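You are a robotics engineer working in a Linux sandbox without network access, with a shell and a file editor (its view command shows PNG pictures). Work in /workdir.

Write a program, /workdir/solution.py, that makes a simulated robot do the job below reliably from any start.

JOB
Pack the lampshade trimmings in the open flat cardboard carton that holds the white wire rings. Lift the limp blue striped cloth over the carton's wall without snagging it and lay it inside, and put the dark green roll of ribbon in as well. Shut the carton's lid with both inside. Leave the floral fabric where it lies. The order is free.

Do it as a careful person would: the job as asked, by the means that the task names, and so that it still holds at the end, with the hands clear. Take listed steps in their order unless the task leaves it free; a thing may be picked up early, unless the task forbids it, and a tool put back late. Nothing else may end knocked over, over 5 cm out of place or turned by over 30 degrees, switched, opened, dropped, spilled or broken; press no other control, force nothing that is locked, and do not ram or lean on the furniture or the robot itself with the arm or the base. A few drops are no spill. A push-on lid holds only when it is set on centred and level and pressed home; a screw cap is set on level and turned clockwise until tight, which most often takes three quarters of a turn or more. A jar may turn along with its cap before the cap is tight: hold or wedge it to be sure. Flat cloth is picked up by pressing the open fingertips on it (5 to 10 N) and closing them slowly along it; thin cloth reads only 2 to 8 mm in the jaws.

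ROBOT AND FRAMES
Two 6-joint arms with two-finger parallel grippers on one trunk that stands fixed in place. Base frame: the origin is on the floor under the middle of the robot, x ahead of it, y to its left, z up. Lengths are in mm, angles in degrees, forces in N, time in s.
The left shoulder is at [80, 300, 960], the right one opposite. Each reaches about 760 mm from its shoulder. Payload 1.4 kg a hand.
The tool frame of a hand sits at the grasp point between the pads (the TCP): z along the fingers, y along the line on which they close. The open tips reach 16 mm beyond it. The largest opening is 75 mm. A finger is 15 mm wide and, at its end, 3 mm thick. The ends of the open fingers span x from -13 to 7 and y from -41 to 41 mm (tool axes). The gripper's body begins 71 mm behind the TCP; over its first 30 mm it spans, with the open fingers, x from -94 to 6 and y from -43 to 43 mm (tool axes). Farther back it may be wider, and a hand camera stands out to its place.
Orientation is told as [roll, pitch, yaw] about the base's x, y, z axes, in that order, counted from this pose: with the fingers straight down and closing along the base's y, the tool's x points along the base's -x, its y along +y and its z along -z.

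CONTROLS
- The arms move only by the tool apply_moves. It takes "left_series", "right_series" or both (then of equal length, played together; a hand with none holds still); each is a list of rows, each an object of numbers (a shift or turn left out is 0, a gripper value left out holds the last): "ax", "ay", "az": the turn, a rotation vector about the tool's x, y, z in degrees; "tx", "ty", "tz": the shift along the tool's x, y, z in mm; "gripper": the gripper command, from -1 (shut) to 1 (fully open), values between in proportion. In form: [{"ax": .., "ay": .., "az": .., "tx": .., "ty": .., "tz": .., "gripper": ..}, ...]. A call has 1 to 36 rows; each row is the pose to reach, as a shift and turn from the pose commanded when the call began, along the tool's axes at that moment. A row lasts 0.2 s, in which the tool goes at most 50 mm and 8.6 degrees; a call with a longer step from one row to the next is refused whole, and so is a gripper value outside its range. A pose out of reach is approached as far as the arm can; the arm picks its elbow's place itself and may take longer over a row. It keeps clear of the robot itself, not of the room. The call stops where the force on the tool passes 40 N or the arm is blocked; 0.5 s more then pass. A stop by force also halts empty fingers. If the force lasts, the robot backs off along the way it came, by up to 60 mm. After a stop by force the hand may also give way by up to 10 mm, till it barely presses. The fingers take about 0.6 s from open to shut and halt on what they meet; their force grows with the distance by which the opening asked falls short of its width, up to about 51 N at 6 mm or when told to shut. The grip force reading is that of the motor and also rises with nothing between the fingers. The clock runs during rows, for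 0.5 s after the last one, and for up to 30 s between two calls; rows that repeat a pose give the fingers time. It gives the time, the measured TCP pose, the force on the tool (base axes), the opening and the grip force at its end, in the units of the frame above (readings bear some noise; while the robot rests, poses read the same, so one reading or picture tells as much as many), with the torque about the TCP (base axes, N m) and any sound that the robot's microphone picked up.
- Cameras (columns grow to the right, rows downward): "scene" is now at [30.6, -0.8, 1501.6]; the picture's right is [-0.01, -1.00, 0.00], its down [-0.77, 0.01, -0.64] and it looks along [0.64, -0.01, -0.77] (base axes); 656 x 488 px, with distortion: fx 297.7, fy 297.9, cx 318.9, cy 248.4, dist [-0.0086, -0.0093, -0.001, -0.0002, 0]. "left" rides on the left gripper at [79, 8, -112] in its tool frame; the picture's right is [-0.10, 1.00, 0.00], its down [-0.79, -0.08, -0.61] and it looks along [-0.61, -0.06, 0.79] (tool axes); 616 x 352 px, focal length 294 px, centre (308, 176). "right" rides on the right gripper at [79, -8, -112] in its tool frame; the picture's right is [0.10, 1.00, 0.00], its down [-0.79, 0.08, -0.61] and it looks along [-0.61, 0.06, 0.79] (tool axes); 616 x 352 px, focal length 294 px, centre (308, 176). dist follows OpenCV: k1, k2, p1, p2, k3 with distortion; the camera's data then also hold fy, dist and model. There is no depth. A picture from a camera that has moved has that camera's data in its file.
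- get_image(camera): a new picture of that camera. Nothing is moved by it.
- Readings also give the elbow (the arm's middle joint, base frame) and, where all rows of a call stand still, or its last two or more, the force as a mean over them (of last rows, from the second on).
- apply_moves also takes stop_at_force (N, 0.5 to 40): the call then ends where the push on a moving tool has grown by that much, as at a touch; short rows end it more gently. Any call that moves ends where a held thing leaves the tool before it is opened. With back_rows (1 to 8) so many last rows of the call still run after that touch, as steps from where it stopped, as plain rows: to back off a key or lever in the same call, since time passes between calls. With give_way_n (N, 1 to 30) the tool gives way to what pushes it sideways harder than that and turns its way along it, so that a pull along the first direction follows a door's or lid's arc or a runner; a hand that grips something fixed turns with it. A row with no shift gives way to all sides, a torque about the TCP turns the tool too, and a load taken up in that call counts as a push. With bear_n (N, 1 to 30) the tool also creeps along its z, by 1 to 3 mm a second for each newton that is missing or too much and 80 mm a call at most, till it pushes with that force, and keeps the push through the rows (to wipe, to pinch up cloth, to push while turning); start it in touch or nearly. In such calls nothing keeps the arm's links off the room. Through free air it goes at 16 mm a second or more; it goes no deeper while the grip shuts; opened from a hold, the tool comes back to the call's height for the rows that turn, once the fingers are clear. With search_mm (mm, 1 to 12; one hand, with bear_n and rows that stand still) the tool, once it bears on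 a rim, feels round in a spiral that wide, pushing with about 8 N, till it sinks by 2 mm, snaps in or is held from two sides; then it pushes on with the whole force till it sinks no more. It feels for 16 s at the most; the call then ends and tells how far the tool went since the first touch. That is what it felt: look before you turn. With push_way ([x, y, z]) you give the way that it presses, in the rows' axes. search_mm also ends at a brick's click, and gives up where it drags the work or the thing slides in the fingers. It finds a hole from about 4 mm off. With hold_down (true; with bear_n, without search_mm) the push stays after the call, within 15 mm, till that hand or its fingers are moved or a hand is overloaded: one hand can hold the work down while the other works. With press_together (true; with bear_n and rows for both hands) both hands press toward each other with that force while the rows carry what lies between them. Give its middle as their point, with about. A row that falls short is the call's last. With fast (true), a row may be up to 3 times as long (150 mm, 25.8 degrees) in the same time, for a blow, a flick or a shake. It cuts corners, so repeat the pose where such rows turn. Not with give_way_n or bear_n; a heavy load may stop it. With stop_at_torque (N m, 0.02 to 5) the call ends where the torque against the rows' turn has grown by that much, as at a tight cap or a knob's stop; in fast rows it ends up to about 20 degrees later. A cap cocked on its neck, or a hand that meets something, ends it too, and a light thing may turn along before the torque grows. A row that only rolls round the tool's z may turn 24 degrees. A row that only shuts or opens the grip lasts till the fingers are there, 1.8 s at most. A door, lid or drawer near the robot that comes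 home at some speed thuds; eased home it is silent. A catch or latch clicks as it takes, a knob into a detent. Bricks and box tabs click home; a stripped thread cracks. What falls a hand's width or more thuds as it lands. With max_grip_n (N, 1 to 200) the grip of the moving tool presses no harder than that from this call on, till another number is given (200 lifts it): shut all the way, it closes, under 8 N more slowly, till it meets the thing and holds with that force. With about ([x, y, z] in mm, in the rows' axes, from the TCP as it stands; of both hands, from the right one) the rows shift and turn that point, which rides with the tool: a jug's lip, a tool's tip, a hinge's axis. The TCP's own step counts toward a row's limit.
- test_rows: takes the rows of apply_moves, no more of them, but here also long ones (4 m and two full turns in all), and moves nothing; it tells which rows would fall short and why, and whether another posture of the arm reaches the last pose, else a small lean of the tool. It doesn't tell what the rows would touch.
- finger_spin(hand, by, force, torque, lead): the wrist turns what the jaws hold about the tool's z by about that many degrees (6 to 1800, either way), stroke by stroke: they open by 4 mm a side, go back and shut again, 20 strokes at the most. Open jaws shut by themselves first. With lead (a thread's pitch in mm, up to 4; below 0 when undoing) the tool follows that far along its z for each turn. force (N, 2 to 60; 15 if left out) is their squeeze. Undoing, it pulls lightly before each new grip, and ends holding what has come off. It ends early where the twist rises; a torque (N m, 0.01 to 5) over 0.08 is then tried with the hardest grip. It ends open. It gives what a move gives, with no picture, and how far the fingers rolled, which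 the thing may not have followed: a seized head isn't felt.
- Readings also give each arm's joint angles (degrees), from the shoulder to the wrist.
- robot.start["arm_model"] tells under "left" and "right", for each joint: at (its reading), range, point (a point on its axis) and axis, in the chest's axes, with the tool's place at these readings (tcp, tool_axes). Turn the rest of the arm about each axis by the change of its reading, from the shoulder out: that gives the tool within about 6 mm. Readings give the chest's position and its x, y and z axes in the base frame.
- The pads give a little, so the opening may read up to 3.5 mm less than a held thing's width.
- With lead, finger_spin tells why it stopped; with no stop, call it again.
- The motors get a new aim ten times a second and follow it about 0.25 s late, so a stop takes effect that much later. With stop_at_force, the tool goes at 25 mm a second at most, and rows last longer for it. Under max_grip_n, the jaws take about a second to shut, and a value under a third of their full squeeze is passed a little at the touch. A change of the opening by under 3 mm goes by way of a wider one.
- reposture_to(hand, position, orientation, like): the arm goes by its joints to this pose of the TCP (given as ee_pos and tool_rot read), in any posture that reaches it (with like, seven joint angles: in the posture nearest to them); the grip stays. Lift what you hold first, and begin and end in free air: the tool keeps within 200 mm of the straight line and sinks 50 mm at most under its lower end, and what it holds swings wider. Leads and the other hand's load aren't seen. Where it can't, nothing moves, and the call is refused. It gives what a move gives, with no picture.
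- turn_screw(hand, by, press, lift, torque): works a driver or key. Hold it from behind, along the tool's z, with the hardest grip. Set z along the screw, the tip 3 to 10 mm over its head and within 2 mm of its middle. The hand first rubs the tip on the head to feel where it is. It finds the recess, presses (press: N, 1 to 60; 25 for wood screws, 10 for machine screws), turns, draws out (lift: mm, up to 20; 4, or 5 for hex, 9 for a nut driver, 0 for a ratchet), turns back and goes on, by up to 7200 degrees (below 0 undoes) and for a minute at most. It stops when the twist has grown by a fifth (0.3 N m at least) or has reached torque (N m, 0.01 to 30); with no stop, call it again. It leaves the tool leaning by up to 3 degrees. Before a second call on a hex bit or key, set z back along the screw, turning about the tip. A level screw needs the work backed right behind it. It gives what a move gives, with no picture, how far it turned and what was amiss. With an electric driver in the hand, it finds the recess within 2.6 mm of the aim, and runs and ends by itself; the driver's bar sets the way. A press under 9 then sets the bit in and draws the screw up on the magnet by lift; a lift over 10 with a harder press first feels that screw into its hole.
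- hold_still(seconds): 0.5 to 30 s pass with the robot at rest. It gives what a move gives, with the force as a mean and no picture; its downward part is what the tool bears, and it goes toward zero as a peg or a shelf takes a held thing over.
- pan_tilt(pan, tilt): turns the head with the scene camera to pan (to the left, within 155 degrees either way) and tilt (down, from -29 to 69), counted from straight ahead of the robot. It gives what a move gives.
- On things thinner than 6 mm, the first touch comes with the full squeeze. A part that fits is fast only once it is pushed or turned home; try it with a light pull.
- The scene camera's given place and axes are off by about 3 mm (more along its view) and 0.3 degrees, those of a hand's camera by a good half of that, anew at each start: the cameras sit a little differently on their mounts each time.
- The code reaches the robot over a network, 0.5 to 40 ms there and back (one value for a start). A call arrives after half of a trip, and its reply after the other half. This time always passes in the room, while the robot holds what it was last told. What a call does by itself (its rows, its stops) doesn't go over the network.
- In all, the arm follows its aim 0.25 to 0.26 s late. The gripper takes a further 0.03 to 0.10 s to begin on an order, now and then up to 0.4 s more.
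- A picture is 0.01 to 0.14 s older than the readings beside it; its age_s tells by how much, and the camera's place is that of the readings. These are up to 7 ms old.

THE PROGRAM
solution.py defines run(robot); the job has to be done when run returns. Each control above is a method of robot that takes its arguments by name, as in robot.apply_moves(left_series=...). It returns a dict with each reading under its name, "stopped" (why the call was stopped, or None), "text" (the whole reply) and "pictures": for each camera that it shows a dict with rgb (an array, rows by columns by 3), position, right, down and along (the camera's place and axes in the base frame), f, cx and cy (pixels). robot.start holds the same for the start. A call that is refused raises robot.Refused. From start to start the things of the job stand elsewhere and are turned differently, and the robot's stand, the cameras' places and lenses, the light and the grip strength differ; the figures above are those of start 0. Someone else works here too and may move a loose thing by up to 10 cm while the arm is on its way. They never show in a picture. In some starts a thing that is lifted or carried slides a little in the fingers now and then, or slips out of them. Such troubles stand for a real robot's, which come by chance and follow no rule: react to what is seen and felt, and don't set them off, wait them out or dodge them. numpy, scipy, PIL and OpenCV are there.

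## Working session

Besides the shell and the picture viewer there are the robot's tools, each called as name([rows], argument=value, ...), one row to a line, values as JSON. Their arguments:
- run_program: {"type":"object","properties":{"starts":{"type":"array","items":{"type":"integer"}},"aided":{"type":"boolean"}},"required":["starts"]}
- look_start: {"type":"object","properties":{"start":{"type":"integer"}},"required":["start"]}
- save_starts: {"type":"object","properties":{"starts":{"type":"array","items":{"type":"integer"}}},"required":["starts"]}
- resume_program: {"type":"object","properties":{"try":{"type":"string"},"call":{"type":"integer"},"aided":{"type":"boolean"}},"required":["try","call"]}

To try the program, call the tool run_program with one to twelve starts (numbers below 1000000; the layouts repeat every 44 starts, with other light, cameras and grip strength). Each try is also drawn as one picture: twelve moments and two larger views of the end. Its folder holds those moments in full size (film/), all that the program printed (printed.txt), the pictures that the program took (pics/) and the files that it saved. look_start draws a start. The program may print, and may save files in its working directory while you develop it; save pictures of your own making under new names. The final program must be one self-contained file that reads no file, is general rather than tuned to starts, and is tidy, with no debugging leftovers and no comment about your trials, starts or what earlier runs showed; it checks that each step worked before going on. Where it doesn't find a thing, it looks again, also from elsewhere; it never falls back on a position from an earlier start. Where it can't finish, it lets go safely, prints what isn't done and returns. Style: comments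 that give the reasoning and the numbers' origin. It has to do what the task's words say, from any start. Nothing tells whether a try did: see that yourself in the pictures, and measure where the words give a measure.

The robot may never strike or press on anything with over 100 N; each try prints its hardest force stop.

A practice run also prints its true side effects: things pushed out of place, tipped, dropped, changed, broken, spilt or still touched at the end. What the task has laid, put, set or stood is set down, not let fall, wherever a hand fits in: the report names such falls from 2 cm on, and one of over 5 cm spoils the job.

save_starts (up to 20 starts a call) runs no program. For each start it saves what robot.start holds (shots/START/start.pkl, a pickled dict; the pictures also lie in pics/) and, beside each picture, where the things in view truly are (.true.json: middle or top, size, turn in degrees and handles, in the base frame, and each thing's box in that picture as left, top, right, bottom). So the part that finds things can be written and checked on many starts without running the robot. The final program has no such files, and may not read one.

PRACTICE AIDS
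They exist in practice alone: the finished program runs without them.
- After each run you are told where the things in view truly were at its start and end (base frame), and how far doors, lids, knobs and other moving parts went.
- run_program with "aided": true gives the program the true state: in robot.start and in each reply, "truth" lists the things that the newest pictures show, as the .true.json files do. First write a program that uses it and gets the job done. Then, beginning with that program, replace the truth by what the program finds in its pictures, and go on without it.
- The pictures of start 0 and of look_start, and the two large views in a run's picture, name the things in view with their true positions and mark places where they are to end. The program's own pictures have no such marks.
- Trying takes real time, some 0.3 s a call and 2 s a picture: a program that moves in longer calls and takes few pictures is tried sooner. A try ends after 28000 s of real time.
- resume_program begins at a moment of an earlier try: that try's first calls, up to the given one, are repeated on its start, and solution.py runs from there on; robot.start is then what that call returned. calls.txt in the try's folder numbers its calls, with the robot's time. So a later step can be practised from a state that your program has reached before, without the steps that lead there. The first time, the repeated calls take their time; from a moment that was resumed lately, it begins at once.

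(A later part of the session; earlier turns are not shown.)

run_program(starts=[1,13,0], aided=true)

```text
start 1: the program crashed; ended at 15 s after 10 calls; force stops 0; side effects: none; picture: runs/008_start1/film.png
truly, at the start (base frame, mm): ribbon roll middle [233.0, 122.0, 786.0], turned -103.0 degrees; ring carton middle [544.0, -36.0, 798.0], turned -43.0 degrees; striped rag middle [413.0, 204.0, 788.0], its own corners [[357.0, 187.0, 773.0], [363.0, 160.0, 798.0], [472.0, 116.0, 782.0], [369.0, 216.0, 782.0]], 27% lying open; ring carton lid middle [661.0, 91.0, 972.0], turned to 105.1 degrees (shut 0.0, open 120.0); iron rest middle [495.0, 368.0, 779.0], turned 135.0 degrees; wool pressing mat middle [276.0, 347.0, 766.0], turned -45.0 degrees; floral fabric piece middle [180.0, 387.0, 773.0], its own corners [[-43.0, 411.0, 772.0], [207.0, 186.0, 772.0], [381.0, 357.0, 780.0], [133.0, 581.0, 772.0]], 100% lying open; iron dial middle [699.0, 192.0, 807.0], turned to 0.0 degrees (shut 0.0, open 240.0); craft iron middle [688.0, 204.0, 817.0], turned 132.0 degrees; wire ring middle [538.0, -34.0, 765.0], turned 137.0 degrees; wire ring middle [552.0, -40.0, 768.0], turned 179.0 degrees; small spray bottle middle [629.0, 601.0, 872.0], turned -25.0 degrees
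truly, at the end (base frame, mm): ribbon roll middle [233.0, 122.0, 786.0], turned -103.0 degrees; ring carton middle [544.0, -36.0, 798.0], turned -43.0 degrees; striped rag middle [413.0, 204.0, 788.0], its own corners [[357.0, 187.0, 773.0], [363.0, 160.0, 798.0], [472.0, 116.0, 782.0], [369.0, 216.0, 782.0]], 27% lying open; ring carton lid middle [661.0, 91.0, 972.0], turned to 105.1 degrees (shut 0.0, open 120.0); floral fabric piece middle [180.0, 387.0, 773.0], its own corners [[-43.0, 411.0, 772.0], [207.0, 186.0, 772.0], [381.0, 357.0, 780.0], [133.0, 581.0, 772.0]], 100% lying open; wool pressing mat middle [276.0, 347.0, 766.0], turned -45.0 degrees; iron rest middle [495.0, 368.0, 779.0], turned 135.0 degrees; wire ring middle [538.0, -34.0, 765.0], turned 137.0 degrees; wire ring middle [552.0, -40.0, 768.0], turned 179.0 degrees; small spray bottle trigger middle [602.0, 614.0, 940.0], turned to -0.0 degrees (shut 0.0, open 20.0); small spray bottle middle [629.0, 601.0, 872.0], turned -25.0 degrees
truly, parts that move: ring carton lid turns from 0 (shut) to 120 (open) degrees: 105.1 at the start, 105.1 to 105.1 on the way, 105.1 at the end; iron dial turns from 0 (shut) to 240 (open) degrees: 0 at the start, 0 to 0 on the way, 0 at the end; small spray bottle trigger turns from 0 (shut) to 20 (open) degrees: -0 at the start, -0 to -0 on the way, -0 at the end
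Traceback (most recent call last):
  File "solution.py", line 945, in run
    try: _run(p)
         ~~~~^^^
  File "solution.py", line 888, in run
    job.transfer(ROLL, find_roll(view, vectors(450, 50, MAT_Z + ROLL_HEIGHT), 400) - ROLL_HEIGHT * UP)
    ~~~~~~~~~~~~^^^^^^^^^^^^^^^^^^^^^^^^^^^^^^^^^^^^^^^^^^^^^^^^^^^^^^^^^^^^^^^^^^^^^^^^^^^^^^^^^^^^^^
  File "solution.py", line 851, in transfer
    (self.pick_roll if thing is ROLL else self.pick_cloth)(arm, pick)
    ~~~~~~~~~~~~~~~~~~~~~~~~~~~~~~~~~~~~~~~~~~~~~~~~~~~~~~^^^^^^^^^^^
  File "solution.py", line 822, in pick_roll
    raise Trouble("the roll is not under the hand")
<run_path>.Trouble: the roll is not under the hand

start 13: the program ran to its end; ended at 120 s after 82 calls; force stops 0; side effects: none; picture: runs/008_start13/film.png
truly, at the start (base frame, mm): ribbon roll middle [440.0, -66.0, 786.0], turned 149.0 degrees; ring carton middle [631.0, -210.0, 798.0], turned 136.0 degrees; striped rag middle [554.0, 63.0, 788.0], its own corners [[498.0, 45.0, 773.0], [505.0, 19.0, 798.0], [613.0, -26.0, 782.0], [511.0, 75.0, 782.0]], 27% lying open; ring carton lid middle [512.0, -335.0, 972.0], turned to 105.1 degrees (shut 0.0, open 120.0); floral fabric piece middle [321.0, 246.0, 773.0], its own corners [[98.0, 270.0, 772.0], [349.0, 44.0, 772.0], [522.0, 215.0, 780.0], [274.0, 440.0, 772.0]], 100% lying open; wool pressing mat middle [417.0, 205.0, 766.0], turned -45.0 degrees; iron rest middle [636.0, 226.0, 779.0], turned 135.0 degrees; wire ring middle [623.0, -206.0, 768.0], turned -2.0 degrees; wire ring middle [637.0, -213.0, 765.0], turned -44.0 degrees; small spray bottle trigger middle [743.0, 473.0, 940.0], turned to -0.0 degrees (shut 0.0, open 20.0); small spray bottle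 middle [771.0, 460.0, 872.0], turned -25.0 degrees; stiffener bottle middle [69.0, 553.0, 844.0], turned -70.0 degrees
truly, at the end (base frame, mm): ring carton middle [631.0, -210.0, 798.0], turned 136.0 degrees; striped rag middle [659.0, -218.0, 781.0], its own corners [[634.0, -216.0, 764.0], [623.0, -280.0, 764.0], [682.0, -271.0, 764.0], [636.0, -228.0, 797.0]], 27% lying open; ring carton lid middle [635.0, -206.0, 838.0], turned to -0.0 degrees (shut 0.0, open 120.0); floral fabric piece middle [321.0, 246.0, 773.0], its own corners [[98.0, 270.0, 772.0], [349.0, 44.0, 772.0], [522.0, 215.0, 780.0], [274.0, 440.0, 772.0]], 100% lying open; spare glue bottle middle [11.0, 576.0, 818.0], turned -67.0 degrees; wool pressing mat middle [417.0, 205.0, 766.0], turned -45.0 degrees
truly, parts that move: ring carton lid turns from 0 (shut) to 120 (open) degrees: 105.1 at the start, -0 to 105.1 on the way, -0 at the end; small spray bottle trigger turns from 0 (shut) to 20 (open) degrees: -0 at the start, -0 to -0 on the way, -0 at the end; iron dial turns from 0 (shut) to 240 (open) degrees: 0 at the start, 0 to 0 on the way, 0 at the end

start 0: the program crashed; ended at 62 s after 52 calls; force stops 0; side effects: wiping rag is still touched; picture: runs/008_start0/film.png
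truly, at the start (base frame, mm): ribbon roll middle [307.0, 75.0, 786.0], turned 175.0 degrees; ring carton middle [542.0, -28.0, 798.0], turned 125.0 degrees; striped rag middle [377.0, 240.0, 788.0], its own corners [[322.0, 222.0, 773.0], [328.0, 196.0, 798.0], [437.0, 151.0, 782.0], [334.0, 251.0, 782.0]], 27% lying open; ring carton lid middle [400.0, -128.0, 972.0], turned to 105.1 degrees (shut 0.0, open 120.0); iron rest middle [460.0, 403.0, 779.0], turned 135.0 degrees; wool pressing mat middle [240.0, 382.0, 766.0], turned -45.0 degrees; iron dial middle [664.0, 226.0, 807.0], turned to 0.0 degrees (shut 0.0, open 240.0); craft iron middle [653.0, 239.0, 817.0], turned 132.0 degrees; floral fabric piece middle [144.0, 422.0, 773.0], its own corners [[-78.0, 447.0, 772.0], [172.0, 221.0, 772.0], [345.0, 392.0, 780.0], [97.0, 617.0, 772.0]], 100% lying open; wire ring middle [534.0, -23.0, 768.0], turned -13.0 degrees; wire ring middle [547.0, -32.0, 765.0], turned -55.0 degrees; small spray bottle middle [594.0, 636.0, 872.0], turned -25.0 degrees
truly, at the end (base frame, mm): ribbon roll middle [478.0, 11.0, 780.0], turned 174.0 degrees; ring carton middle [542.0, -28.0, 798.0], turned 125.0 degrees; striped rag middle [377.0, 246.0, 789.0], its own corners [[316.0, 221.0, 773.0], [352.0, 202.0, 814.0], [412.0, 175.0, 785.0], [332.0, 286.0, 794.0]], 22% lying open; ring carton lid middle [400.0, -128.0, 972.0], turned to 105.2 degrees (shut 0.0, open 120.0); iron rest middle [460.0, 403.0, 779.0], turned 135.0 degrees; wool pressing mat middle [240.0, 382.0, 766.0], turned -45.0 degrees; iron dial middle [664.0, 226.0, 807.0], turned to 0.0 degrees (shut 0.0, open 240.0); craft iron middle [653.0, 239.0, 817.0], turned 132.0 degrees; floral fabric piece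 middle [144.0, 422.0, 773.0], its own corners [[-78.0, 447.0, 772.0], [172.0, 221.0, 772.0], [345.0, 392.0, 780.0], [97.0, 617.0, 772.0]], 100% lying open; wire ring middle [534.0, -23.0, 768.0], turned -13.0 degrees; wire ring middle [546.0, -32.0, 765.0], turned -55.0 degrees; small spray bottle middle [594.0, 636.0, 872.0], turned -25.0 degrees
truly, parts that move: ring carton lid turns from 0 (shut) to 120 (open) degrees: 105.1 at the start, 105.1 to 105.2 on the way, 105.2 at the end; iron dial turns from 0 (shut) to 240 (open) degrees: 0 at the start, 0 to 0 on the way, 0 at the end; small spray bottle trigger turns from 0 (shut) to 20 (open) degrees: -0 at the start, -0 to -0 on the way, -0 at the end
Traceback (most recent call last):
  File "solution.py", line 945, in run
    try: _run(p)
         ~~~~^^^
  File "solution.py", line 889, in run
    job.transfer(CLOTH, find_cloth(job.head_view(), vectors(450, 50, MAT_Z + 20), 400).mean(0) - 20 * UP)
    ~~~~~~~~~~~~^^^^^^^^^^^^^^^^^^^^^^^^^^^^^^^^^^^^^^^^^^^^^^^^^^^^^^^^^^^^^^^^^^^^^^^^^^^^^^^^^^^^^^^^^
  File "solution.py", line 851, in transfer
    (self.pick_roll if thing is ROLL else self.pick_cloth)(arm, pick)
    ~~~~~~~~~~~~~~~~~~~~~~~~~~~~~~~~~~~~~~~~~~~~~~~~~~~~~~^^^^^^^^^^^
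  File "solution.py", line 839, in pick_cloth
    arm.set_opening(55, 35, 15, 0)
    ~~~~~~~~~~~~~~~^^^^^^^^^^^^^^^
  File "solution.py", line 732, in set_opening
    self.play([(self.aim, self.aim_axes)], opening)
    ~~~~~~~~~^^^^^^^^^^^^^^^^^^^^^^^^^^^^^^^^^^^^^^
  File "solution.py", line 702, in play
    raise Trouble(f"the {self.hand} arm was stopped ({reply['stopped']})")
<run_path>.Trouble: the left arm was stopped (stopped in row 1 (left hand): the held thing left the tool; the commanded pose is now the measured one)
```

```bash
cd /workdir; cat runs/008_start13/log.txt | sed -e 's/; carton \[631, -210, 798\] 0//' -e 's/roll \[440, -66, 786\] 0; //' -e 's/rag \[554, 63, 788\] 821.0//' | grep -v -e 'image' -e plan_route | cut -c1-150 | head -135; tail -12 runs/008_start0/log.txt | cut -c1-200; tail -7 runs/008_start1/log.txt
```

```text
1 t=1.1 set_opening<draw_back l [398.5, 301.4, 885.8] F[-0.1, -0.2, -0.2] w 0.0 g 46.0  
         TRUE ; lid 105.1
2 t=3.7 draw_back<run l [258.2, 428.5, 969.4] F[-2.0, -2.1, -2.3] w 0.0 g 46.4  
3 t=4.8 set_opening<draw_back r [377.4, -408.6, 885.5] F[0.1, -0.1, -0.5] w 0.0 g 42.2  
4 t=6.9 draw_back<run r [224.9, -300.4, 957.8] F[1.9, -1.2, -0.6] w 0.0 g 42.6  
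5 t=8.0 survey<run r [224.9, -300.4, 957.8] F[0.9, -0.2, 0.1] w 0.0 g 41.8  
      find_table: [[0.7, 0.7, 0.0], [-0.7, 0.7, 0.0], [-0.7, -0.7, 0.0], [0.7, -0.7, 0.0]], [999.8, 306.9, -154.1, 748.1] (0.0s)
      fit_carton: carton 628 -203 yaw 136.4 lid 105.5, 0.56, 969.70 (2.6s)
      find_roll: [442.0, -62.0, 801.0] (0.1s)
      plan_pick: left cost 2.2 end [442. -62. 788.] lean 15 q [43. 64. 50. 51. 90. -0.] (0.2s)
      plan_put: left cost 23493.0 end [620. -88. 779.] lean 47 q [32. 71. 56.  6. 95. 96.] (0.3s)
      plan_pick: right cost 1.0 end [442. -62. 788.] lean 1 q [32. 59. 59. 60. 90. -0.] (0.2s)
      plan_put: right cost 11.1 end [ 596. -139.  780.] lean 22 q [ 17.  66.  48.  48. 104.  56.] (0.2s)
7 t=16.5 travel<transfer r [445.2, -61.0, 910.9] F[-9.8, -5.7, -3.1] w 75.0 g 0.1  
9 t=18.1 pick_roll<transfer r [444.1, -60.6, 833.0] F[-2.6, -1.7, 0.1] w 75.0 g 0.1  
      find_roll: [442.0, -70.0, 801.0] (0.1s)
11 t=18.9 shift<settle_at r [438.3, -70.2, 816.9] F[3.7, 1.6, -0.6] w 75.0 g 0.0  
12 t=19.7 shift<settle_at r [440.4, -70.8, 825.3] F[-3.0, -2.2, -1.4] w 75.0 g 0.1  
13 t=20.4 shift<settle_at r [442.3, -70.0, 828.9] F[-2.2, -1.5, -1.5] w 75.0 g 0.1  
      find_roll: [442.0, -70.0, 801.0] (0.0s)
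15 t=21.8 shift<pick_roll r [445.1, -68.4, 805.7] F[-7.0, -4.4, 1.4] w 75.0 g 0.0  
16 t=22.5 shift<lower_to_touch r [445.8, -68.2, 800.3] F[-1.2, -0.5, 1.7] w 75.0 g 0.0  
17 t=23.3 shift<lower_to_touch r [445.2, -67.8, 795.4] F[-2.5, -0.4, 1.0] w 75.0 g 0.0  
18 t=24.0 shift<lower_to_touch r [445.1, -68.4, 790.7] F[0.7, 0.2, 1.0] w 75.0 g 0.0  
19 t=24.7 shift<lower_to_touch r [445.0, -68.5, 789.5] F[-1.5, -1.4, 3.2] w 75.0 g 0.0  
         TRUE roll [441, -66, 786] 0; ; lid 105.1
20 t=25.4 shift<lower_to_touch r [445.1, -68.6, 789.1] F[-6.0, -2.6, 5.3] w 74.9 g 0.1  
21 t=26.2 shift<pick_roll r [445.2, -68.7, 789.7] F[-5.3, -2.7, 2.5] w 74.9 g 0.0  
22 t=27.6 set_opening<pick_roll r [445.6, -69.3, 789.8] F[-0.5, 0.5, 1.4] w 63.3 g 59.8  
         TRUE roll [441, -67, 787] 0; ; lid 105.1
23 t=29.7 transfer<run r [439.9, -65.8, 898.3] F[0.5, 0.3, -1.8] w 63.2 g 59.4  
         TRUE roll [437, -63, 894] 0; ; lid 105.1
26 t=34.4 travel<transfer r [593.5, -137.2, 900.8] F[2.5, 0.4, -1.6] w 63.2 g 59.5  
         TRUE roll [591, -133, 905] 34; ; lid 105.1
29 t=37.1 transfer<run r [596.0, -138.2, 793.2] F[8.0, 2.7, -0.3] w 63.2 g 59.5  
         TRUE roll [594, -135, 794] 20; ; lid 105.1
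30 t=37.9 shift<lower_to_touch r [596.4, -137.8, 790.8] F[-1.1, -0.1, 1.3] w 63.2 g 60.0  
         TRUE roll [595, -135, 792] 20; ; lid 105.1
31 t=38.6 shift<lower_to_touch r [597.6, -137.9, 789.3] F[-2.8, 0.9, 2.2] w 63.2 g 59.4  
         TRUE roll [596, -135, 791] 20; ; lid 105.1
32 t=39.3 shift<lower_to_touch r [597.7, -137.6, 789.3] F[3.2, 1.3, 4.4] w 63.2 g 59.5  
33 t=40.1 shift<transfer r [597.8, -137.4, 789.6] F[-3.9, -0.9, 0.5] w 63.2 g 59.8  
34 t=41.0 set_opening<transfer r [597.7, -137.5, 789.4] F[0.3, -0.7, 1.5] w 75.0 g 0.2  
         TRUE roll [601, -138, 781] 5; ; lid 105.1
35 t=42.3 transfer<run r [595.3, -138.3, 835.0] F[0.0, -0.4, -0.2] w 75.0 g 0.0  
37 t=43.9 transfer<run r [595.2, -140.3, 901.6] F[4.2, 1.7, -0.2] w 75.0 g 0.0  
39 t=48.0 travel<park r [227.9, -299.2, 961.4] F[-0.6, 1.3, 2.6] w 0.0 g 44.4  
      find_cloth: (1019, 3) mean [563.  62. 792.] (0.0s)
      plan_pick: left cost 3.8 end [563.  62. 788.] lean 22 q [25. 64. 51. 43. 90.  0.] (0.2s)
      plan_put: left cost 48.6 end [ 574. -191.  814.] lean 60 q [43. 77. 37.  6. 88.  1.] (0.3s)
      plan_pick: right cost 8.3 end [563.  62. 788.] lean 37 q [36. 68. 48. 27. 90. -0.] (0.2s)
      plan_put: right cost 7.7 end [ 648. -200.  801.] lean 35 q [ 18.  68.  47.  36. 111. -48.] (0.2s)
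41 t=53.3 travel<transfer r [562.9, 57.1, 976.7] F[-8.1, -6.2, -1.8] w 74.7 g 0.0  
44 t=55.1 pick_cloth<transfer r [564.0, 61.2, 855.4] F[-6.2, -4.0, -0.4] w 74.7 g 0.1  
46 t=56.8 pick_cloth<transfer r [564.8, 63.2, 794.5] F[-7.8, -5.1, 0.9] w 74.7 g 0.1  
         TRUE roll [601, -138, 781] 5; rag [555, 64, 782] 810.0; lid 105.1
47 t=57.6 shift<lower_to_touch r [565.0, 64.0, 793.8] F[-4.9, -2.9, 1.7] w 74.7 g 0.1  
         TRUE roll [601, -138, 781] 5; rag [556, 64, 782] 810.0; lid 105.1
48 t=58.3 shift<lower_to_touch r [566.6, 65.5, 792.9] F[0.1, -0.1, 2.7] w 74.7 g 0.0  
         TRUE roll [601, -138, 781] 5; rag [556, 64, 782] 811.0; lid 105.1
49 t=59.4 set_opening<pick_cloth r [566.3, 65.9, 790.3] F[-1.9, -0.7, 1.4] w 54.9 g 0.3  
         TRUE roll [601, -138, 781] 5; rag [557, 63, 782] 808.0; lid 105.1
50 t=60.5 set_opening<pick_cloth r [566.4, 66.0, 789.8] F[-2.5, -2.4, 1.1] w 35.0 g 0.4  
51 t=66.1 set_opening<pick_cloth r [567.0, 66.3, 790.1] F[-4.7, -3.8, 0.3] w 15.2 g 0.7  
         TRUE roll [601, -138, 781] 5; rag [556, 64, 783] 810.0; lid 105.1
52 t=71.6 set_opening<pick_cloth r [567.4, 66.8, 791.3] F[-4.4, -3.8, 2.1] w 5.0 g 12.5  
         TRUE roll [601, -138, 781] 5; rag [556, 64, 783] 813.0; lid 105.1
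53 t=74.4 transfer<run r [561.5, 61.8, 963.2] F[9.3, 6.4, 1.6] w 4.9 g 12.5  
         TRUE roll [601, -138, 781] 5; rag [559, 66, 934] 987.0; lid 105.1
56 t=79.2 travel<transfer r [645.9, -196.2, 980.7] F[-6.5, -2.6, 0.1] w 4.8 g 11.9  
         TRUE roll [601, -138, 781] 5; rag [647, -209, 956] 999.0; lid 105.1
59 t=82.2 transfer<run r [650.7, -198.4, 812.1] F[-7.2, -0.6, 2.7] w 4.9 g 11.6  
         TRUE roll [601, -138, 781] 5; rag [641, -213, 792] 832.0; lid 105.1
60 t=83.1 set_opening<transfer r [650.4, -198.3, 811.2] F[0.9, 1.1, 1.1] w 50.3 g 0.0  
         TRUE roll [601, -138, 781] 5; rag [642, -211, 788] 827.0; lid 105.1
61 t=84.8 transfer<run r [645.9, -200.2, 873.5] F[-0.1, 0.2, -1.3] w 50.3 g 0.1  
         TRUE roll [601, -138, 781] 5; rag [659, -218, 781] 824.0; lid 105.1
         TRUE roll [601, -138, 781] 5; rag [659, -218, 781] 823.0; lid 105.1
63 t=86.6 transfer<run r [647.9, -200.5, 964.6] F[-0.4, 0.1, -1.3] w 50.3 g 0.0  
65 t=91.8 travel<park r [227.0, -301.8, 960.4] F[1.2, 0.0, 1.8] w 0.0 g 44.4  
      plan_lid_push: left cost 22130.7 end [ 531. -151.  944.] lean 49 q [ 43.  46.  68.  17. 101. 109.] (0.6s)
      plan_lid_push: right cost 1.4 end [ 630. -189.  985.] lean 46 q [ 7. 41. 58. 37. 79.  6.] (0.6s)
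67 t=96.4 travel<push_lid r [431.8, -388.7, 1014.7] F[-2.7, -0.1, -0.7] w 0.0 g 44.9  
69 t=101.2 push_lid<run r [627.6, -192.8, 988.8] F[4.6, 1.6, 2.6] w 0.0 g 44.9  
         TRUE roll [601, -138, 781] 5; rag [659, -218, 781] 823.0; lid 42.9
70 t=102.8 push_lid<run r [581.4, -239.1, 1036.5] F[5.3, 1.3, 1.6] w 0.0 g 44.2  
         TRUE roll [601, -138, 781] 5; rag [659, -218, 781] 823.0; lid 42.8
71 t=105.3 travel<park r [229.1, -299.3, 959.4] F[2.0, -0.8, 1.5] w 0.0 g 44.4  
      plan_lid_push: left cost 8.0 end [ 632. -109.  849.] lean 61 q [ 37.  69.  48.   4. 109.  45.] (0.7s)
      plan_lid_push: right cost 2.6 end [ 654. -151.  852.] lean 45 q [ 15.  52.  68.  15.  87. -30.] (0.6s)
73 t=109.2 travel<push_lid r [579.8, -227.5, 1028.0] F[-10.3, -2.3, -4.6] w 0.0 g 44.4  
75 t=112.7 push_lid<run r [656.9, -151.7, 861.8] F[5.3, 0.7, 1.5] w 0.0 g 44.3  
         TRUE roll [601, -138, 781] 5; rag [659, -218, 781] 823.0; lid 3.6
76 t=113.4 shift<lower_to_touch r [656.0, -151.9, 855.1] F[0.3, 0.7, 1.1] w 0.0 g 44.0  
         TRUE roll [601, -138, 781] 5; rag [659, -218, 781] 823.0; lid 1.7
77 t=114.2 shift<lower_to_touch r [656.5, -151.7, 849.3] F[4.2, 1.1, 2.4] w 0.0 g 44.4  ['heard: click']
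         TRUE roll [601, -138, 781] 5; rag [659, -218, 781] 823.0; lid -0.0
78 t=114.9 shift<lower_to_touch r [657.7, -151.2, 848.5] F[-2.4, -0.8, 2.1] w 0.0 g 44.1  
79 t=115.6 shift<lower_to_touch r [660.4, -151.1, 848.2] F[-5.6, -1.8, 2.5] w 0.0 g 44.4  
80 t=117.8 push_lid<run r [595.7, -209.1, 1007.4] F[2.2, 0.0, -0.4] w 0.0 g 44.6  
81 t=120.5 travel<park r [227.2, -296.8, 959.9] F[3.3, 1.3, 1.9] w 0.0 g 44.7  
         TRUE roll [478, 11, 780] 4; rag [377, 242, 784] 816.0; carton [542, -28, 798] 0; lid 105.2
47 t=51.9 shift<lower_to_touch l [382.0, 234.0, 788.3] F[0.2, -0.7, 6.6] w 74.8 g 0.1  
         TRUE roll [478, 11, 780] 4; rag [377, 242, 784] 815.0; carton [542, -28, 798] 0; lid 105.2
48 t=52.6 shift<lower_to_touch l [382.2, 234.6, 787.9] F[-1.7, -0.3, 8.4] w 74.8 g 0.1  
49 t=53.5 set_opening<pick_cloth l [382.7, 236.2, 787.7] F[-1.3, -0.4, 7.3] w 55.0 g 0.3  
         TRUE roll [478, 11, 780] 4; rag [376, 239, 785] 817.0; carton [542, -28, 798] 0; lid 105.2
50 t=59.0 set_opening<pick_cloth l [383.7, 239.7, 787.6] F[0.0, 0.8, 8.1] w 35.2 g 0.9  
         TRUE roll [478, 11, 780] 4; rag [376, 239, 786] 821.0; carton [542, -28, 798] 0; lid 105.2
51 t=60.3 set_opening<pick_cloth l [384.4, 247.5, 790.0] F[-0.2, 0.1, 0.2] w 17.6 g 0.1 stopped in row 1 (left hand): the held thing left the tool; the commanded pose is now the measured one ['stopped
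         TRUE roll [478, 11, 780] 4; rag [377, 246, 788] 824.0; carton [542, -28, 798] 0; lid 105.2
52 t=61.5 take_aim_from_readings<set_opening l [384.3, 247.3, 790.0] F[-0.4, -0.3, 0.2] w 17.6 g 0.1  
         TRUE roll [478, 11, 780] 4; rag [377, 246, 789] 825.0; carton [542, -28, 798] 0; lid 105.2
      plan_put: right cost 6.4 end [466. -67. 780.] lean 0 q [29. 67. 47. 66. 90.  9.] (0.2s)
      plan_route: (80, 6) mean [28. 19. 86. 77. 82. 30.] (0.0s)
7 t=13.7 travel<transfer r [234.4, 120.2, 911.9] F[-2.8, -4.9, -0.9] w 74.8 g 0.1  
8 image right hand_view<transfer
9 t=15.2 pick_roll<transfer r [233.2, 120.0, 833.6] F[-0.4, 1.0, -0.1] w 74.8 g 0.0  
10 image right hand_view<pick_roll
      find_roll: None (0.0s)
```

```bash
cd /workdir && wc -l src/*.py dev/*.py && cat src/a_head.py src/b_arm.py
```

```text
   63 src/a_head.py
  119 src/b_arm.py
  240 src/c_see.py
  241 src/d_plan.py
   92 src/e_move.py
  137 src/f_job.py
   33 dev/base.py
   14 dev/common.py
   26 dev/e1.py
   48 dev/e2.py
   26 dev/e3.py
   21 dev/e4.py
   55 dev/harness.py
   69 dev/kin.py
   44 dev/room.py
   17 dev/sheet.py
   22 dev/t.py
   12 dev/tcarton.py
    9 dev/tile.py
   22 dev/tplan.py
   21 dev/zoom.py
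 1331 total
"""Pack the ribbon roll and the striped cloth into the ring carton and shut its lid.

The head camera finds the table, the carton, the roll and the cloth; the hand cameras aim each
grip. A model of the arms, made of spheres, chooses the hand, its poses and its way round the open
lid. Lengths are in mm and angles in degrees, in the robot's base frame.
"""
from contextlib import suppress
from dataclasses import dataclass, replace

import cv2
import numpy as np
from scipy.spatial.transform import Rotation, Slerp

# Heights and sizes of the things, as measured on them.
TABLE_Z = 760.0
MAT_Z = 772.0                    # the wool mat is 12 mm thick
FLOOR_Z = 763.0                  # inside the carton, on 3 mm card
RIM_Z = 837.0
HALF_X, HALF_Y = 125.0, 135.0    # the carton along its hinge and across it
LID_LENGTH = 272.0
LID_OPEN = 105.0                 # where the crease holds the open lid; refined from the picture
ROLL_RADIUS, ROLL_HEIGHT, CORE_RADIUS = 31.5, 29.0, 12.0

UP = np.array([0.0, 0.0, 1.0])
FINGERS_DOWN = np.diag([-1.0, 1.0, -1.0])    # the tool's axes (columns) at roll = pitch = yaw = 0
SIDE = {"left": 1.0, "right": -1.0}


def unit(v):
    return v / np.linalg.norm(v, axis=-1, keepdims=True)


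def dot(a, b):
    return (a * b).sum(-1)


def vectors(x, y, z):
    return np.stack(np.broadcast_arrays(x, y, z), -1).astype(float)


def grid(*ticks):
    return np.stack(np.meshgrid(*ticks, indexing="ij"), -1).reshape(-1, len(ticks)).astype(float)


def turn(axis, angle):
    """Rotation matrices about the base's axis 0, 1 or 2, for one angle or an array of them."""
    a = np.radians(angle)
    i, j = (axis + 1) % 3, (axis + 2) % 3
    m = np.zeros(np.shape(a) + (3, 3))
    m[..., axis, axis] = 1
    m[..., i, i] = m[..., j, j] = np.cos(a)
    m[..., j, i], m[..., i, j] = np.sin(a), -np.sin(a)
    return m


def attitude(heading, lean, roll=0.0):
    """Tool axes with the fingers leaning from straight down toward a heading, then rolled.

    Without roll the two fingertips are level with each other.
    """
    return turn(2, heading) @ turn(1, -lean) @ turn(2, roll) @ FINGERS_DOWN


# ---------------------------------------------------------------- the arms' geometry

# Link lengths and joint ranges, from robot.start["arm_model"] (its third joint is fixed).
FOOT = np.array([60.0, 300.0, 960.0])        # the left arm's upright axis at shoulder height
SHOULDER_OUT, UPPER_ARM, FOREARM, FOREARM_SKEW, WRIST = 20.0, 264.0, 252.3, 13.77, 74.0
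WRIST_TO_TCP = np.array([44.0, 0.0, 166.3])
JOINT_LOW = np.array([-148.0, -88.0, 2.0, -88.0, 2.0, -118.0])
JOINT_HIGH = np.array([173.0, 118.0, 175.0, 88.0, 178.0, 118.0])
PLATE_X, PLATE_Y, PLATE_Z = 165.0, 410.0, 893.0    # front, sides and top of the plate they stand on
FULL_OPENING = 75.0
TIP = 16.0                                   # the fingertips beyond the TCP


def foot(hand):
    return FOOT * [1, SIDE[hand], 1]


def bearing(hand, point):
    """The heading from the arm's upright axis to a point."""
    d = point - foot(hand)
    return np.degrees(np.arctan2(d[..., 1], d[..., 0]))


def chain(hand, q):
    """Shoulder, elbow, wrist pitch joint, wrist centre and TCP at joints q, each with its axes."""
    s = SIDE[hand]
    plane = turn(2, -s * q[..., 0])
    upper = plane @ turn(1, q[..., 1])
    fore = upper @ turn(1, q[..., 2] - FOREARM_SKEW)
    wrist = upper @ turn(1, q[..., 2] + q[..., 3])
    tool = wrist @ turn(0, s * (90 - q[..., 4])) @ turn(2, -s * q[..., 5])
    steps = [foot(hand) + SHOULDER_OUT * plane[..., 0], UPPER_ARM * upper[..., 2],
             FOREARM * fore[..., 2], WRIST * wrist[..., 2], tool @ WRIST_TO_TCP]
    return list(zip(np.cumsum(steps, 0), (upper, fore, wrist, wrist, tool)))


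def tool_pose(hand, q):
    return chain(hand, q)[-1]


def joints(hand, position, axes):
    """Joint angles for tool poses, and the slack: how far each pose is from being out of reach.

    The slack is the least of the mm left before the arm is stretched and of the degrees left to a
    joint's end, counted as 3 mm each (about what a degree of the wrist moves the fingertips).
    """
    s = SIDE[hand]
    centre = position - axes @ WRIST_TO_TCP
    heading = bearing(hand, centre)
    plane = turn(2, heading)
    out, across, x, z = plane[..., 0], plane[..., 1], axes[..., 0], axes[..., 2]
    link = unit(z - dot(z, across)[..., None] * across)
    span = centre - WRIST * link - foot(hand) - SHOULDER_OUT * out
    length = np.linalg.norm(span, axis=-1)
    bend = np.arccos(np.clip((length**2 - UPPER_ARM**2 - FOREARM**2) / (2 * UPPER_ARM * FOREARM), -1, 1))
    shoulder = (np.arctan2(dot(span, out), span[..., 2])
                - np.arctan2(FOREARM * np.sin(bend), UPPER_ARM + FOREARM * np.cos(bend)))
    elbow = bend + np.radians(FOREARM_SKEW)
    pitch = np.arctan2(dot(link, out), link[..., 2]) % (2 * np.pi) - shoulder - elbow
    yaw = np.pi / 2 + s * np.arcsin(np.clip(dot(z, across), -1, 1))
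    unrolled = np.cross(across, link)
    roll = -s * np.arctan2(dot(np.cross(unrolled, x), z), dot(unrolled, x))
    q = np.degrees(np.stack([-s * np.radians(heading), shoulder, elbow, pitch, yaw, roll], -1))
    to_end = np.minimum(q - JOINT_LOW, JOINT_HIGH - q).min(-1)
    return q, np.minimum(UPPER_ARM + FOREARM - length, 3 * to_end)


# Spheres (x, y, z, radius) in tool axes, from the gripper's stated spans and side views of it.
# A finger's y counts outward from its pad.
FINGER = np.array([[-3, 1, 9, 7], [-8, 3, -8, 12], [-16, 4, -30, 19], [-14, 9, -58, 22],
                   [-45, 9, -58, 22], [-75, 10, -72, 23], [-4, 23, -74, 13], [-84, 23, -74, 13]], float)
PALM = np.array([[x, y, -88, 21] for x in (-12, -44, -76) for y in (-38, 38)]
                + [[-44, 0, -115, 38], [-44, 0, -155, 34], [-44, 0, -195, 36], [-80, 0, -108, 20],
                   [15, 3, -120, 11], [35, 4, -121, 11], [55, 6, -122, 11], [88, 9, -124, 21]], float)
TIP_SPHERES = 6      # the first spheres of arm_spheres(): the last 45 mm of both fingers


def arm_spheres(hand, q, opening):
    """Centres (..., n, 3) and radii (n) of spheres that cover the hand and the arm."""
    (shoulder, _), (elbow, fore), (pitch, wrist), (centre, _), (tcp, tool) = chain(hand, q)
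    finger = FINGER + [0, opening / 2, 0, 0]
    fingers = np.stack([finger, finger * [1, -1, 1, 1]], 1).reshape(-1, 4)
    local = np.vstack([fingers, PALM * [1, SIDE[hand], 1, 1]])
    crank = elbow + fore @ [-58.0, 0.0, 14.0]    # the forearm starts 60 mm beside the elbow's axis
    links = [(centre + wrist @ [-66.0, 0.0, -12.0], 43), (pitch, 42), (elbow, 55), (crank, 55)]
    links += [(crank + k * (pitch - crank), 38) for k in (0.2, 0.36, 0.52, 0.68, 0.84)]
    links += [(shoulder + k * (elbow - shoulder), 42) for k in (0.0, 0.2, 0.4, 0.6, 0.8)]
    on_tool = tcp[..., None, :] + local[:, :3] @ np.swapaxes(tool, -1, -2)
    return (np.concatenate([on_tool, np.stack([c for c, _ in links], -2)], -2),
            np.concatenate([local[:, 3], [r for _, r in links]]))


# ---------------------------------------------------------------- the carton

@dataclass(frozen=True)
class Carton:
    """Its own x runs along the hinge, which is on the rim at +y; its z counts from the floor."""
    x: float
    y: float
    yaw: float
    lid: float

    def to_base(self, points):
        return np.asarray(points) @ turn(2, self.yaw).T + [self.x, self.y, 0]

    def to_own(self, points):
        return (np.asarray(points) - [self.x, self.y, 0]) @ turn(2, self.yaw)

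    def depth_inside(self, points):
        """How far within the walls points lie, seen from above (negative outside)."""
        return ([HALF_X, HALF_Y] - np.abs(self.to_own(points)[..., :2])).min(-1)


def on_lid(along, out, angle, off=0.0):
    """In the carton's axes: a point `out` from the hinge and `off` the lid's outer face."""
    c, s = np.cos(np.radians(angle)), np.sin(np.radians(angle))
    return vectors(along, HALF_Y - out * c + off * s, RIM_Z + out * s + off * c)
```

```bash
cd /workdir && cat src/c_see.py
```

```text
# ---------------------------------------------------------------- seeing

class View:
    """A picture with its camera; `free` marks the pixels that the robot itself does not cover."""

    def __init__(self, picture):
        self.rgb = np.asarray(picture["rgb"], np.float32)
        self.eye = np.asarray(picture["position"], float)
        self.axes = np.array([picture["right"], picture["down"], picture["along"]], float)
        self.focal = np.array([picture["f"], picture.get("fy", picture["f"])])
        self.centre = np.array([picture["cx"], picture["cy"]])
        self.dist = picture.get("dist", np.zeros(5))
        self.free = np.ones(self.rgb.shape[:2], np.float32)

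    def cover(self, corners):
        """Mark a convex part of the robot, unless it is beside or behind the camera."""
        if (unit(corners - self.eye) @ self.axes[2] > 0.2).all():
            outline = cv2.convexHull(self.project(corners).round().astype(np.int32))
            cv2.fillConvexPoly(self.free, outline, 0)

    def cover_sphere(self, centre, radius):
        sight = unit(centre - self.eye)
        side = unit(np.cross(sight, self.axes[1]))
        self.cover(centre + circle(radius, 12) @ [side, np.cross(sight, side)])

    def project(self, points):
        local = (points - self.eye) @ self.axes.T
        x, y = np.moveaxis(local[..., :2] / np.maximum(local[..., 2:], 1), -1, 0)
        k1, k2, p1, p2, k3 = self.dist
        r2 = np.minimum(x * x + y * y, 3)    # beyond the picture's corners the polynomial folds back
        gain = 1 + r2 * (k1 + r2 * (k2 + r2 * k3))
        bent = np.stack([x * gain + 2 * p1 * x * y + p2 * (r2 + 2 * x * x),
                         y * gain + 2 * p2 * x * y + p1 * (r2 + 2 * y * y)], -1)
        return self.centre + self.focal * bent

    def from_above(self, middle, reach, step):
        """The level square round `middle` as seen from above: places, log colours and where seen.

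        In log colours, differences between channels are hues that hold in light and in shade; the
        12 added keeps the grain of dark pixels from counting as colour.
        """
        ticks = np.arange(-reach, reach + step / 2, step)
        places = middle + vectors(ticks[:, None], ticks, 0)
        pixels = self.project(places).astype(np.float32)
        colours = np.log(cv2.remap(self.rgb, pixels, None, cv2.INTER_LINEAR) + 12)
        return places, colours, cv2.remap(self.free, pixels, None, cv2.INTER_LINEAR) > 0.99


def circle(radius, count):
    a = np.arange(count) * 2 * np.pi / count
    return radius * np.stack([np.cos(a), np.sin(a)], -1)


def blur(image, sigma):
    return cv2.GaussianBlur(image.astype(np.float32), (0, 0), sigma)


def morph(mask, operation, radius):
    disc = cv2.getStructuringElement(cv2.MORPH_ELLIPSE, (2 * radius + 1,) * 2)
    return cv2.morphologyEx(mask.astype(np.uint8), operation, disc) > 0


# Blue minus red in log colours: over 1.2 on the tablecloth, about 0.6 on the roll, 0.35 on the
# cloth's blue stripes and -0.1 on the mat; shade adds up to 0.3 to each.
TURQUOISE = 1.0


def find_table(view):
    """The sides of the turquoise table as (outward directions, distances), or None."""
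    places, colours, seen = view.from_above(vectors(550, 100, TABLE_Z), 700, 4)
    red, green, blue = np.moveaxis(blur(colours, 1), -1, 0)
    turquoise = morph(seen & (blue - red > TURQUOISE) & (blue > green), cv2.MORPH_OPEN, 2)
    if turquoise.sum() < 1000:    # 160 square centimetres
        return None
    # Long straight borders pile up in a few bins when they are seen along the table's axes.
    solid = morph(turquoise, cv2.MORPH_CLOSE, 8)
    border = places[morph(solid, cv2.MORPH_GRADIENT, 1) & morph(seen, cv2.MORPH_ERODE, 5)]

    def piling(yaw):
        bins = ((border @ turn(2, yaw))[:, :2] / 6 + 1000).astype(int)
        return sum((np.bincount(b) ** 2).sum() for b in bins.T)

    sides = turn(2, max(range(90), key=piling) + np.arange(0, 360, 90))[..., 0]
    return sides, np.percentile(places[turquoise] @ sides.T, 99.8, axis=0)


EDGE_BINS = 16


def edge_maps(view, sigma):
    """For each direction in the picture: how clearly (0 to 1) an edge or a line runs that way."""
    colours = blur(np.log(view.rgb + 12), 0.7)
    gx, gy = (cv2.Scharr(colours, -1, *d, scale=1 / 32) for d in ((1, 0), (0, 1)))
    xx, xy, yy = (blur(dot(a, b), 1.0) for a, b in ((gx, gx), (gx, gy), (gy, gy)))
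    maps = []
    for c, s in circle(1, 2 * EDGE_BINS)[:EDGE_BINS]:
        along = np.sqrt(np.abs(c * c * xx + 2 * c * s * xy + s * s * yy))
        across = np.sqrt(np.abs(s * s * xx - 2 * c * s * xy + c * c * yy))
        clear = np.maximum(across - 1.5 * along, 0)
        # Saturating lets the faint rim count nearly as much as the bright window. Patterned
        # surfaces reach about 0.15 by chance; what the robot hides counts neither way.
        maps.append(blur((clear / (clear + 0.03) - 0.15) * view.free, sigma))
    return np.array(maps)


def carton_edges(lid, spacing):
    """Points along the carton's edges in its own axes, and the bit of edge each one stands for."""
    corners = np.array([[-1, 1], [-1, -1], [1, -1], [1, 1]]) * [HALF_X, HALF_Y]
    rim, base = vectors(*corners.T, RIM_Z), vectors(*corners.T, TABLE_Z)
    top = on_lid(np.array([-HALF_X, HALF_X]), LID_LENGTH, lid)
    edges = [(rim[0], top[0]), (top[0], top[1]), (top[1], rim[3])] if lid > 10 else []
    for i in range(4):
        edges += [(rim[i - 1], rim[i]), (base[i - 1], base[i]), (base[i], rim[i])]
    points, bits = [], []
    for a, b in edges:
        n = round(np.linalg.norm(b - a) / spacing)
        points += [a + (k + 0.5) / n * (b - a) for k in range(n)]
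        bits += [(b - a) / n] * n
    return np.array(points), np.array(bits)


def hidden_by_carton(points, eye, lid):
    """Whether a wall or the lid stands between points and the eye (all in the carton's axes)."""
    def through(p, e, axis, level, low, high):
        with np.errstate(divide="ignore", invalid="ignore"):
            share = (level - p[..., axis]) / (e[..., axis] - p[..., axis])
            hit = (share > 0.004) & (share < 1)    # a face does not hide its own edges
            for k in {0, 1, 2} - {axis}:
                at = p[..., k] + share * (e[..., k] - p[..., k])
                hit &= (at > low[k]) & (at < high[k])
        return hit

    hinge, tilt = vectors(0, HALF_Y, RIM_Z), turn(0, -lid)
    hidden = through((points - hinge) @ tilt, (eye - hinge) @ tilt, 2, 0, (-HALF_X, -LID_LENGTH), (HALF_X, 0))
    for axis, level in ((0, -HALF_X), (0, HALF_X), (1, -HALF_Y), (1, HALF_Y)):
        hidden |= through(points, eye, axis, level, (-HALF_X, -HALF_Y, TABLE_Z), (HALF_X, HALF_Y, RIM_Z))
    return hidden


def edge_support(view, maps, poses, lid, spacing):
    """For carton poses (x, y, yaw): the edge evidence along its outline, and the pixels in view."""
    points, bits = carton_edges(lid, spacing)
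    back, origin = turn(2, -poses[:, 2]), vectors(poses[:, :1], poses[:, 1:2], 0)
    pixels = view.project(points @ back + origin)
    run = view.project((points + bits) @ back + origin) - pixels
    direction = np.round(np.arctan2(run[..., 1], run[..., 0]) / np.pi * EDGE_BINS).astype(int) % EDGE_BINS
    within = np.clip(pixels, 0, np.array(view.free.shape[::-1]) - 1)
    column, row = np.moveaxis(within.round().astype(int), -1, 0)
    shown = ~hidden_by_carton(points, (view.eye - origin) @ np.swapaxes(back, 1, 2), lid)
    length = np.linalg.norm(run, axis=-1) * (shown & (within == pixels).all(-1))
    return dot(maps[direction, row, column], length), dot(view.free[row, column], length)


def fit_carton(view, poses, lid):
    """The carton whose outline fits best near one of the poses, with the fit's worth and length.

    The worth is the mean evidence over the pixels of outline in view.
    """
    wide, sharp = edge_maps(view, 2.5), edge_maps(view, 0.8)
    rough = np.concatenate([edge_support(view, wide, part, lid, 35)[0]
                            for part in np.array_split(poses, len(poses) // 2000 + 1)])
    nudges, fits = grid(*[(0, -2, -1, 1, 2)] * 3), []
    for _ in range(6):
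        pose, angle = poses[rough.argmax()], lid
        rough[(np.abs(poses - pose) < [35, 35, 12]).all(-1)] = -np.inf
        for maps, step in ((wide, 4), (sharp, 2), (sharp, 1), (sharp, 1)):
            trials = pose + nudges * step * [1, 1, 0.4]    # 0.4 degrees move a wall's end by 1 mm
            angles = angle + step * np.array([0, -0.5, 0.5] if lid > 10 else [0])
            support = np.array([edge_support(view, maps, trials, a, 12) for a in angles])
            i, j = np.unravel_index(support[:, 0].argmax(), support[:, 0].shape)
            pose, angle = trials[j], angles[i]
        fits.append((*support[i, :, j], Carton(*pose, angle)))
    evidence, length, carton = max(fits, key=lambda fit: fit[0])
    return carton, evidence / max(length, 1), length


def carton_places(view, table):
    """Poses (x, y, yaw) worth trying: on the table, where little tablecloth shows."""
    places, colours, _ = view.from_above(vectors(550, 0, (TABLE_Z + RIM_Z) / 2), 480, 4)
    bare = blur(colours[..., 2] - colours[..., 0] > TURQUOISE, 12) > 0.2
    sides, distances = table
    likely = ~bare & (places @ sides.T < distances - 30).all(-1) & (places[..., 0] > PLATE_X + HALF_X)
    spots = places[::4, ::4][likely[::4, ::4]]
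    return np.array([(x, y, yaw) for x, y, _ in spots for yaw in range(0, 360, 6)])


def find_roll(view, middle, reach):
    """The middle of the roll's top face near `middle`, on that level, or None.

    All the way round it shows a dark hole, a white core and green ribbon. The tablecloth's flowers
    look much the same, but on a ground that is bluer than it is green.
    """
    step = 1.0 if reach < 200 else 2.0
    places, colours, seen = view.from_above(middle, reach, step)
    sharp_red = blur(colours[..., 0], 1 / step)
    red, green, blue = np.moveaxis(blur(colours, 2.5 / step), -1, 0)
    ribbon = np.minimum(green - red, 6 * (green - blue)) * seen

    def shifted(image, offset):
        move = np.float32([[1, 0, -offset[0] / step], [0, 1, -offset[1] / step]])
        return cv2.warpAffine(image, move, image.shape[::-1], borderMode=cv2.BORDER_REPLICATE)

    likeness, contrast = [], 0
    for ray in circle(1, 16):
        core, wound = shifted(sharp_red, CORE_RADIUS * ray), (CORE_RADIUS + ROLL_RADIUS) / 2 * ray
        likeness.append(np.minimum.reduce([core - red, core - shifted(red, wound), shifted(ribbon, wound)]))
        contrast = contrast + core
    likeness = np.sort(likeness, 0)[4]    # a quarter of it may be hidden
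    if likeness.max() < 0.15:
        return None
    best = places[np.unravel_index(likeness.argmax(), seen.shape)]
    near = np.linalg.norm(places - best, axis=-1) < 6
    return places[near][contrast[near].argmax()]


def find_cloth(view, middle, reach):
    """The places near `middle`, on that level, that the striped cloth covers, or None."""
    places, colours, seen = view.from_above(middle, reach, 2)
    red, green, blue = np.moveaxis(blur(colours, 0.8), -1, 0)
    # White flowers and glare on the tablecloth blur into the same pale blue, so keep off it.
    tablecloth = morph(morph(blue - red > TURQUOISE, cv2.MORPH_OPEN, 2), cv2.MORPH_DILATE, 5)
    stripes = seen & ~tablecloth & (blue - red > 0.14) & (blue - green > -0.07) & (green > 3.9)
    patches = morph(morph(stripes, cv2.MORPH_CLOSE, 4), cv2.MORPH_OPEN, 3)
    pattern = np.minimum(np.abs(red - blur(red, 3)), 0.15) * morph(patches, cv2.MORPH_ERODE, 5)
    _, labels = cv2.connectedComponents(patches.astype(np.uint8))
    weights = np.bincount(labels.ravel(), pattern.ravel())
    return places[labels == weights.argmax()] if weights.max() > 15 else None


def bare_mat(view, beside):
    """Places on the mat, and how far each is from all that differs from the mat round `beside`."""
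    places, colours, seen = view.from_above(vectors(*beside[:2], MAT_Z), 400, 4)
    red, green, blue = np.moveaxis(blur(colours, 1), -1, 0)
    looks = np.dstack([blue - red, blue - green, green])
    around = np.abs(np.linalg.norm(places - beside, axis=-1) - 90) < 30
    usual = np.median(looks[around & seen & (np.abs(blue - red) < 0.3)], 0)
    mat = seen & ((looks - usual > [-0.1, -0.06, -0.6]) & (looks - usual < [0.2, 0.08, 0.9])).all(-1)
    return places, 4 * cv2.distanceTransform(mat.astype(np.uint8), cv2.DIST_L2, 5)
```

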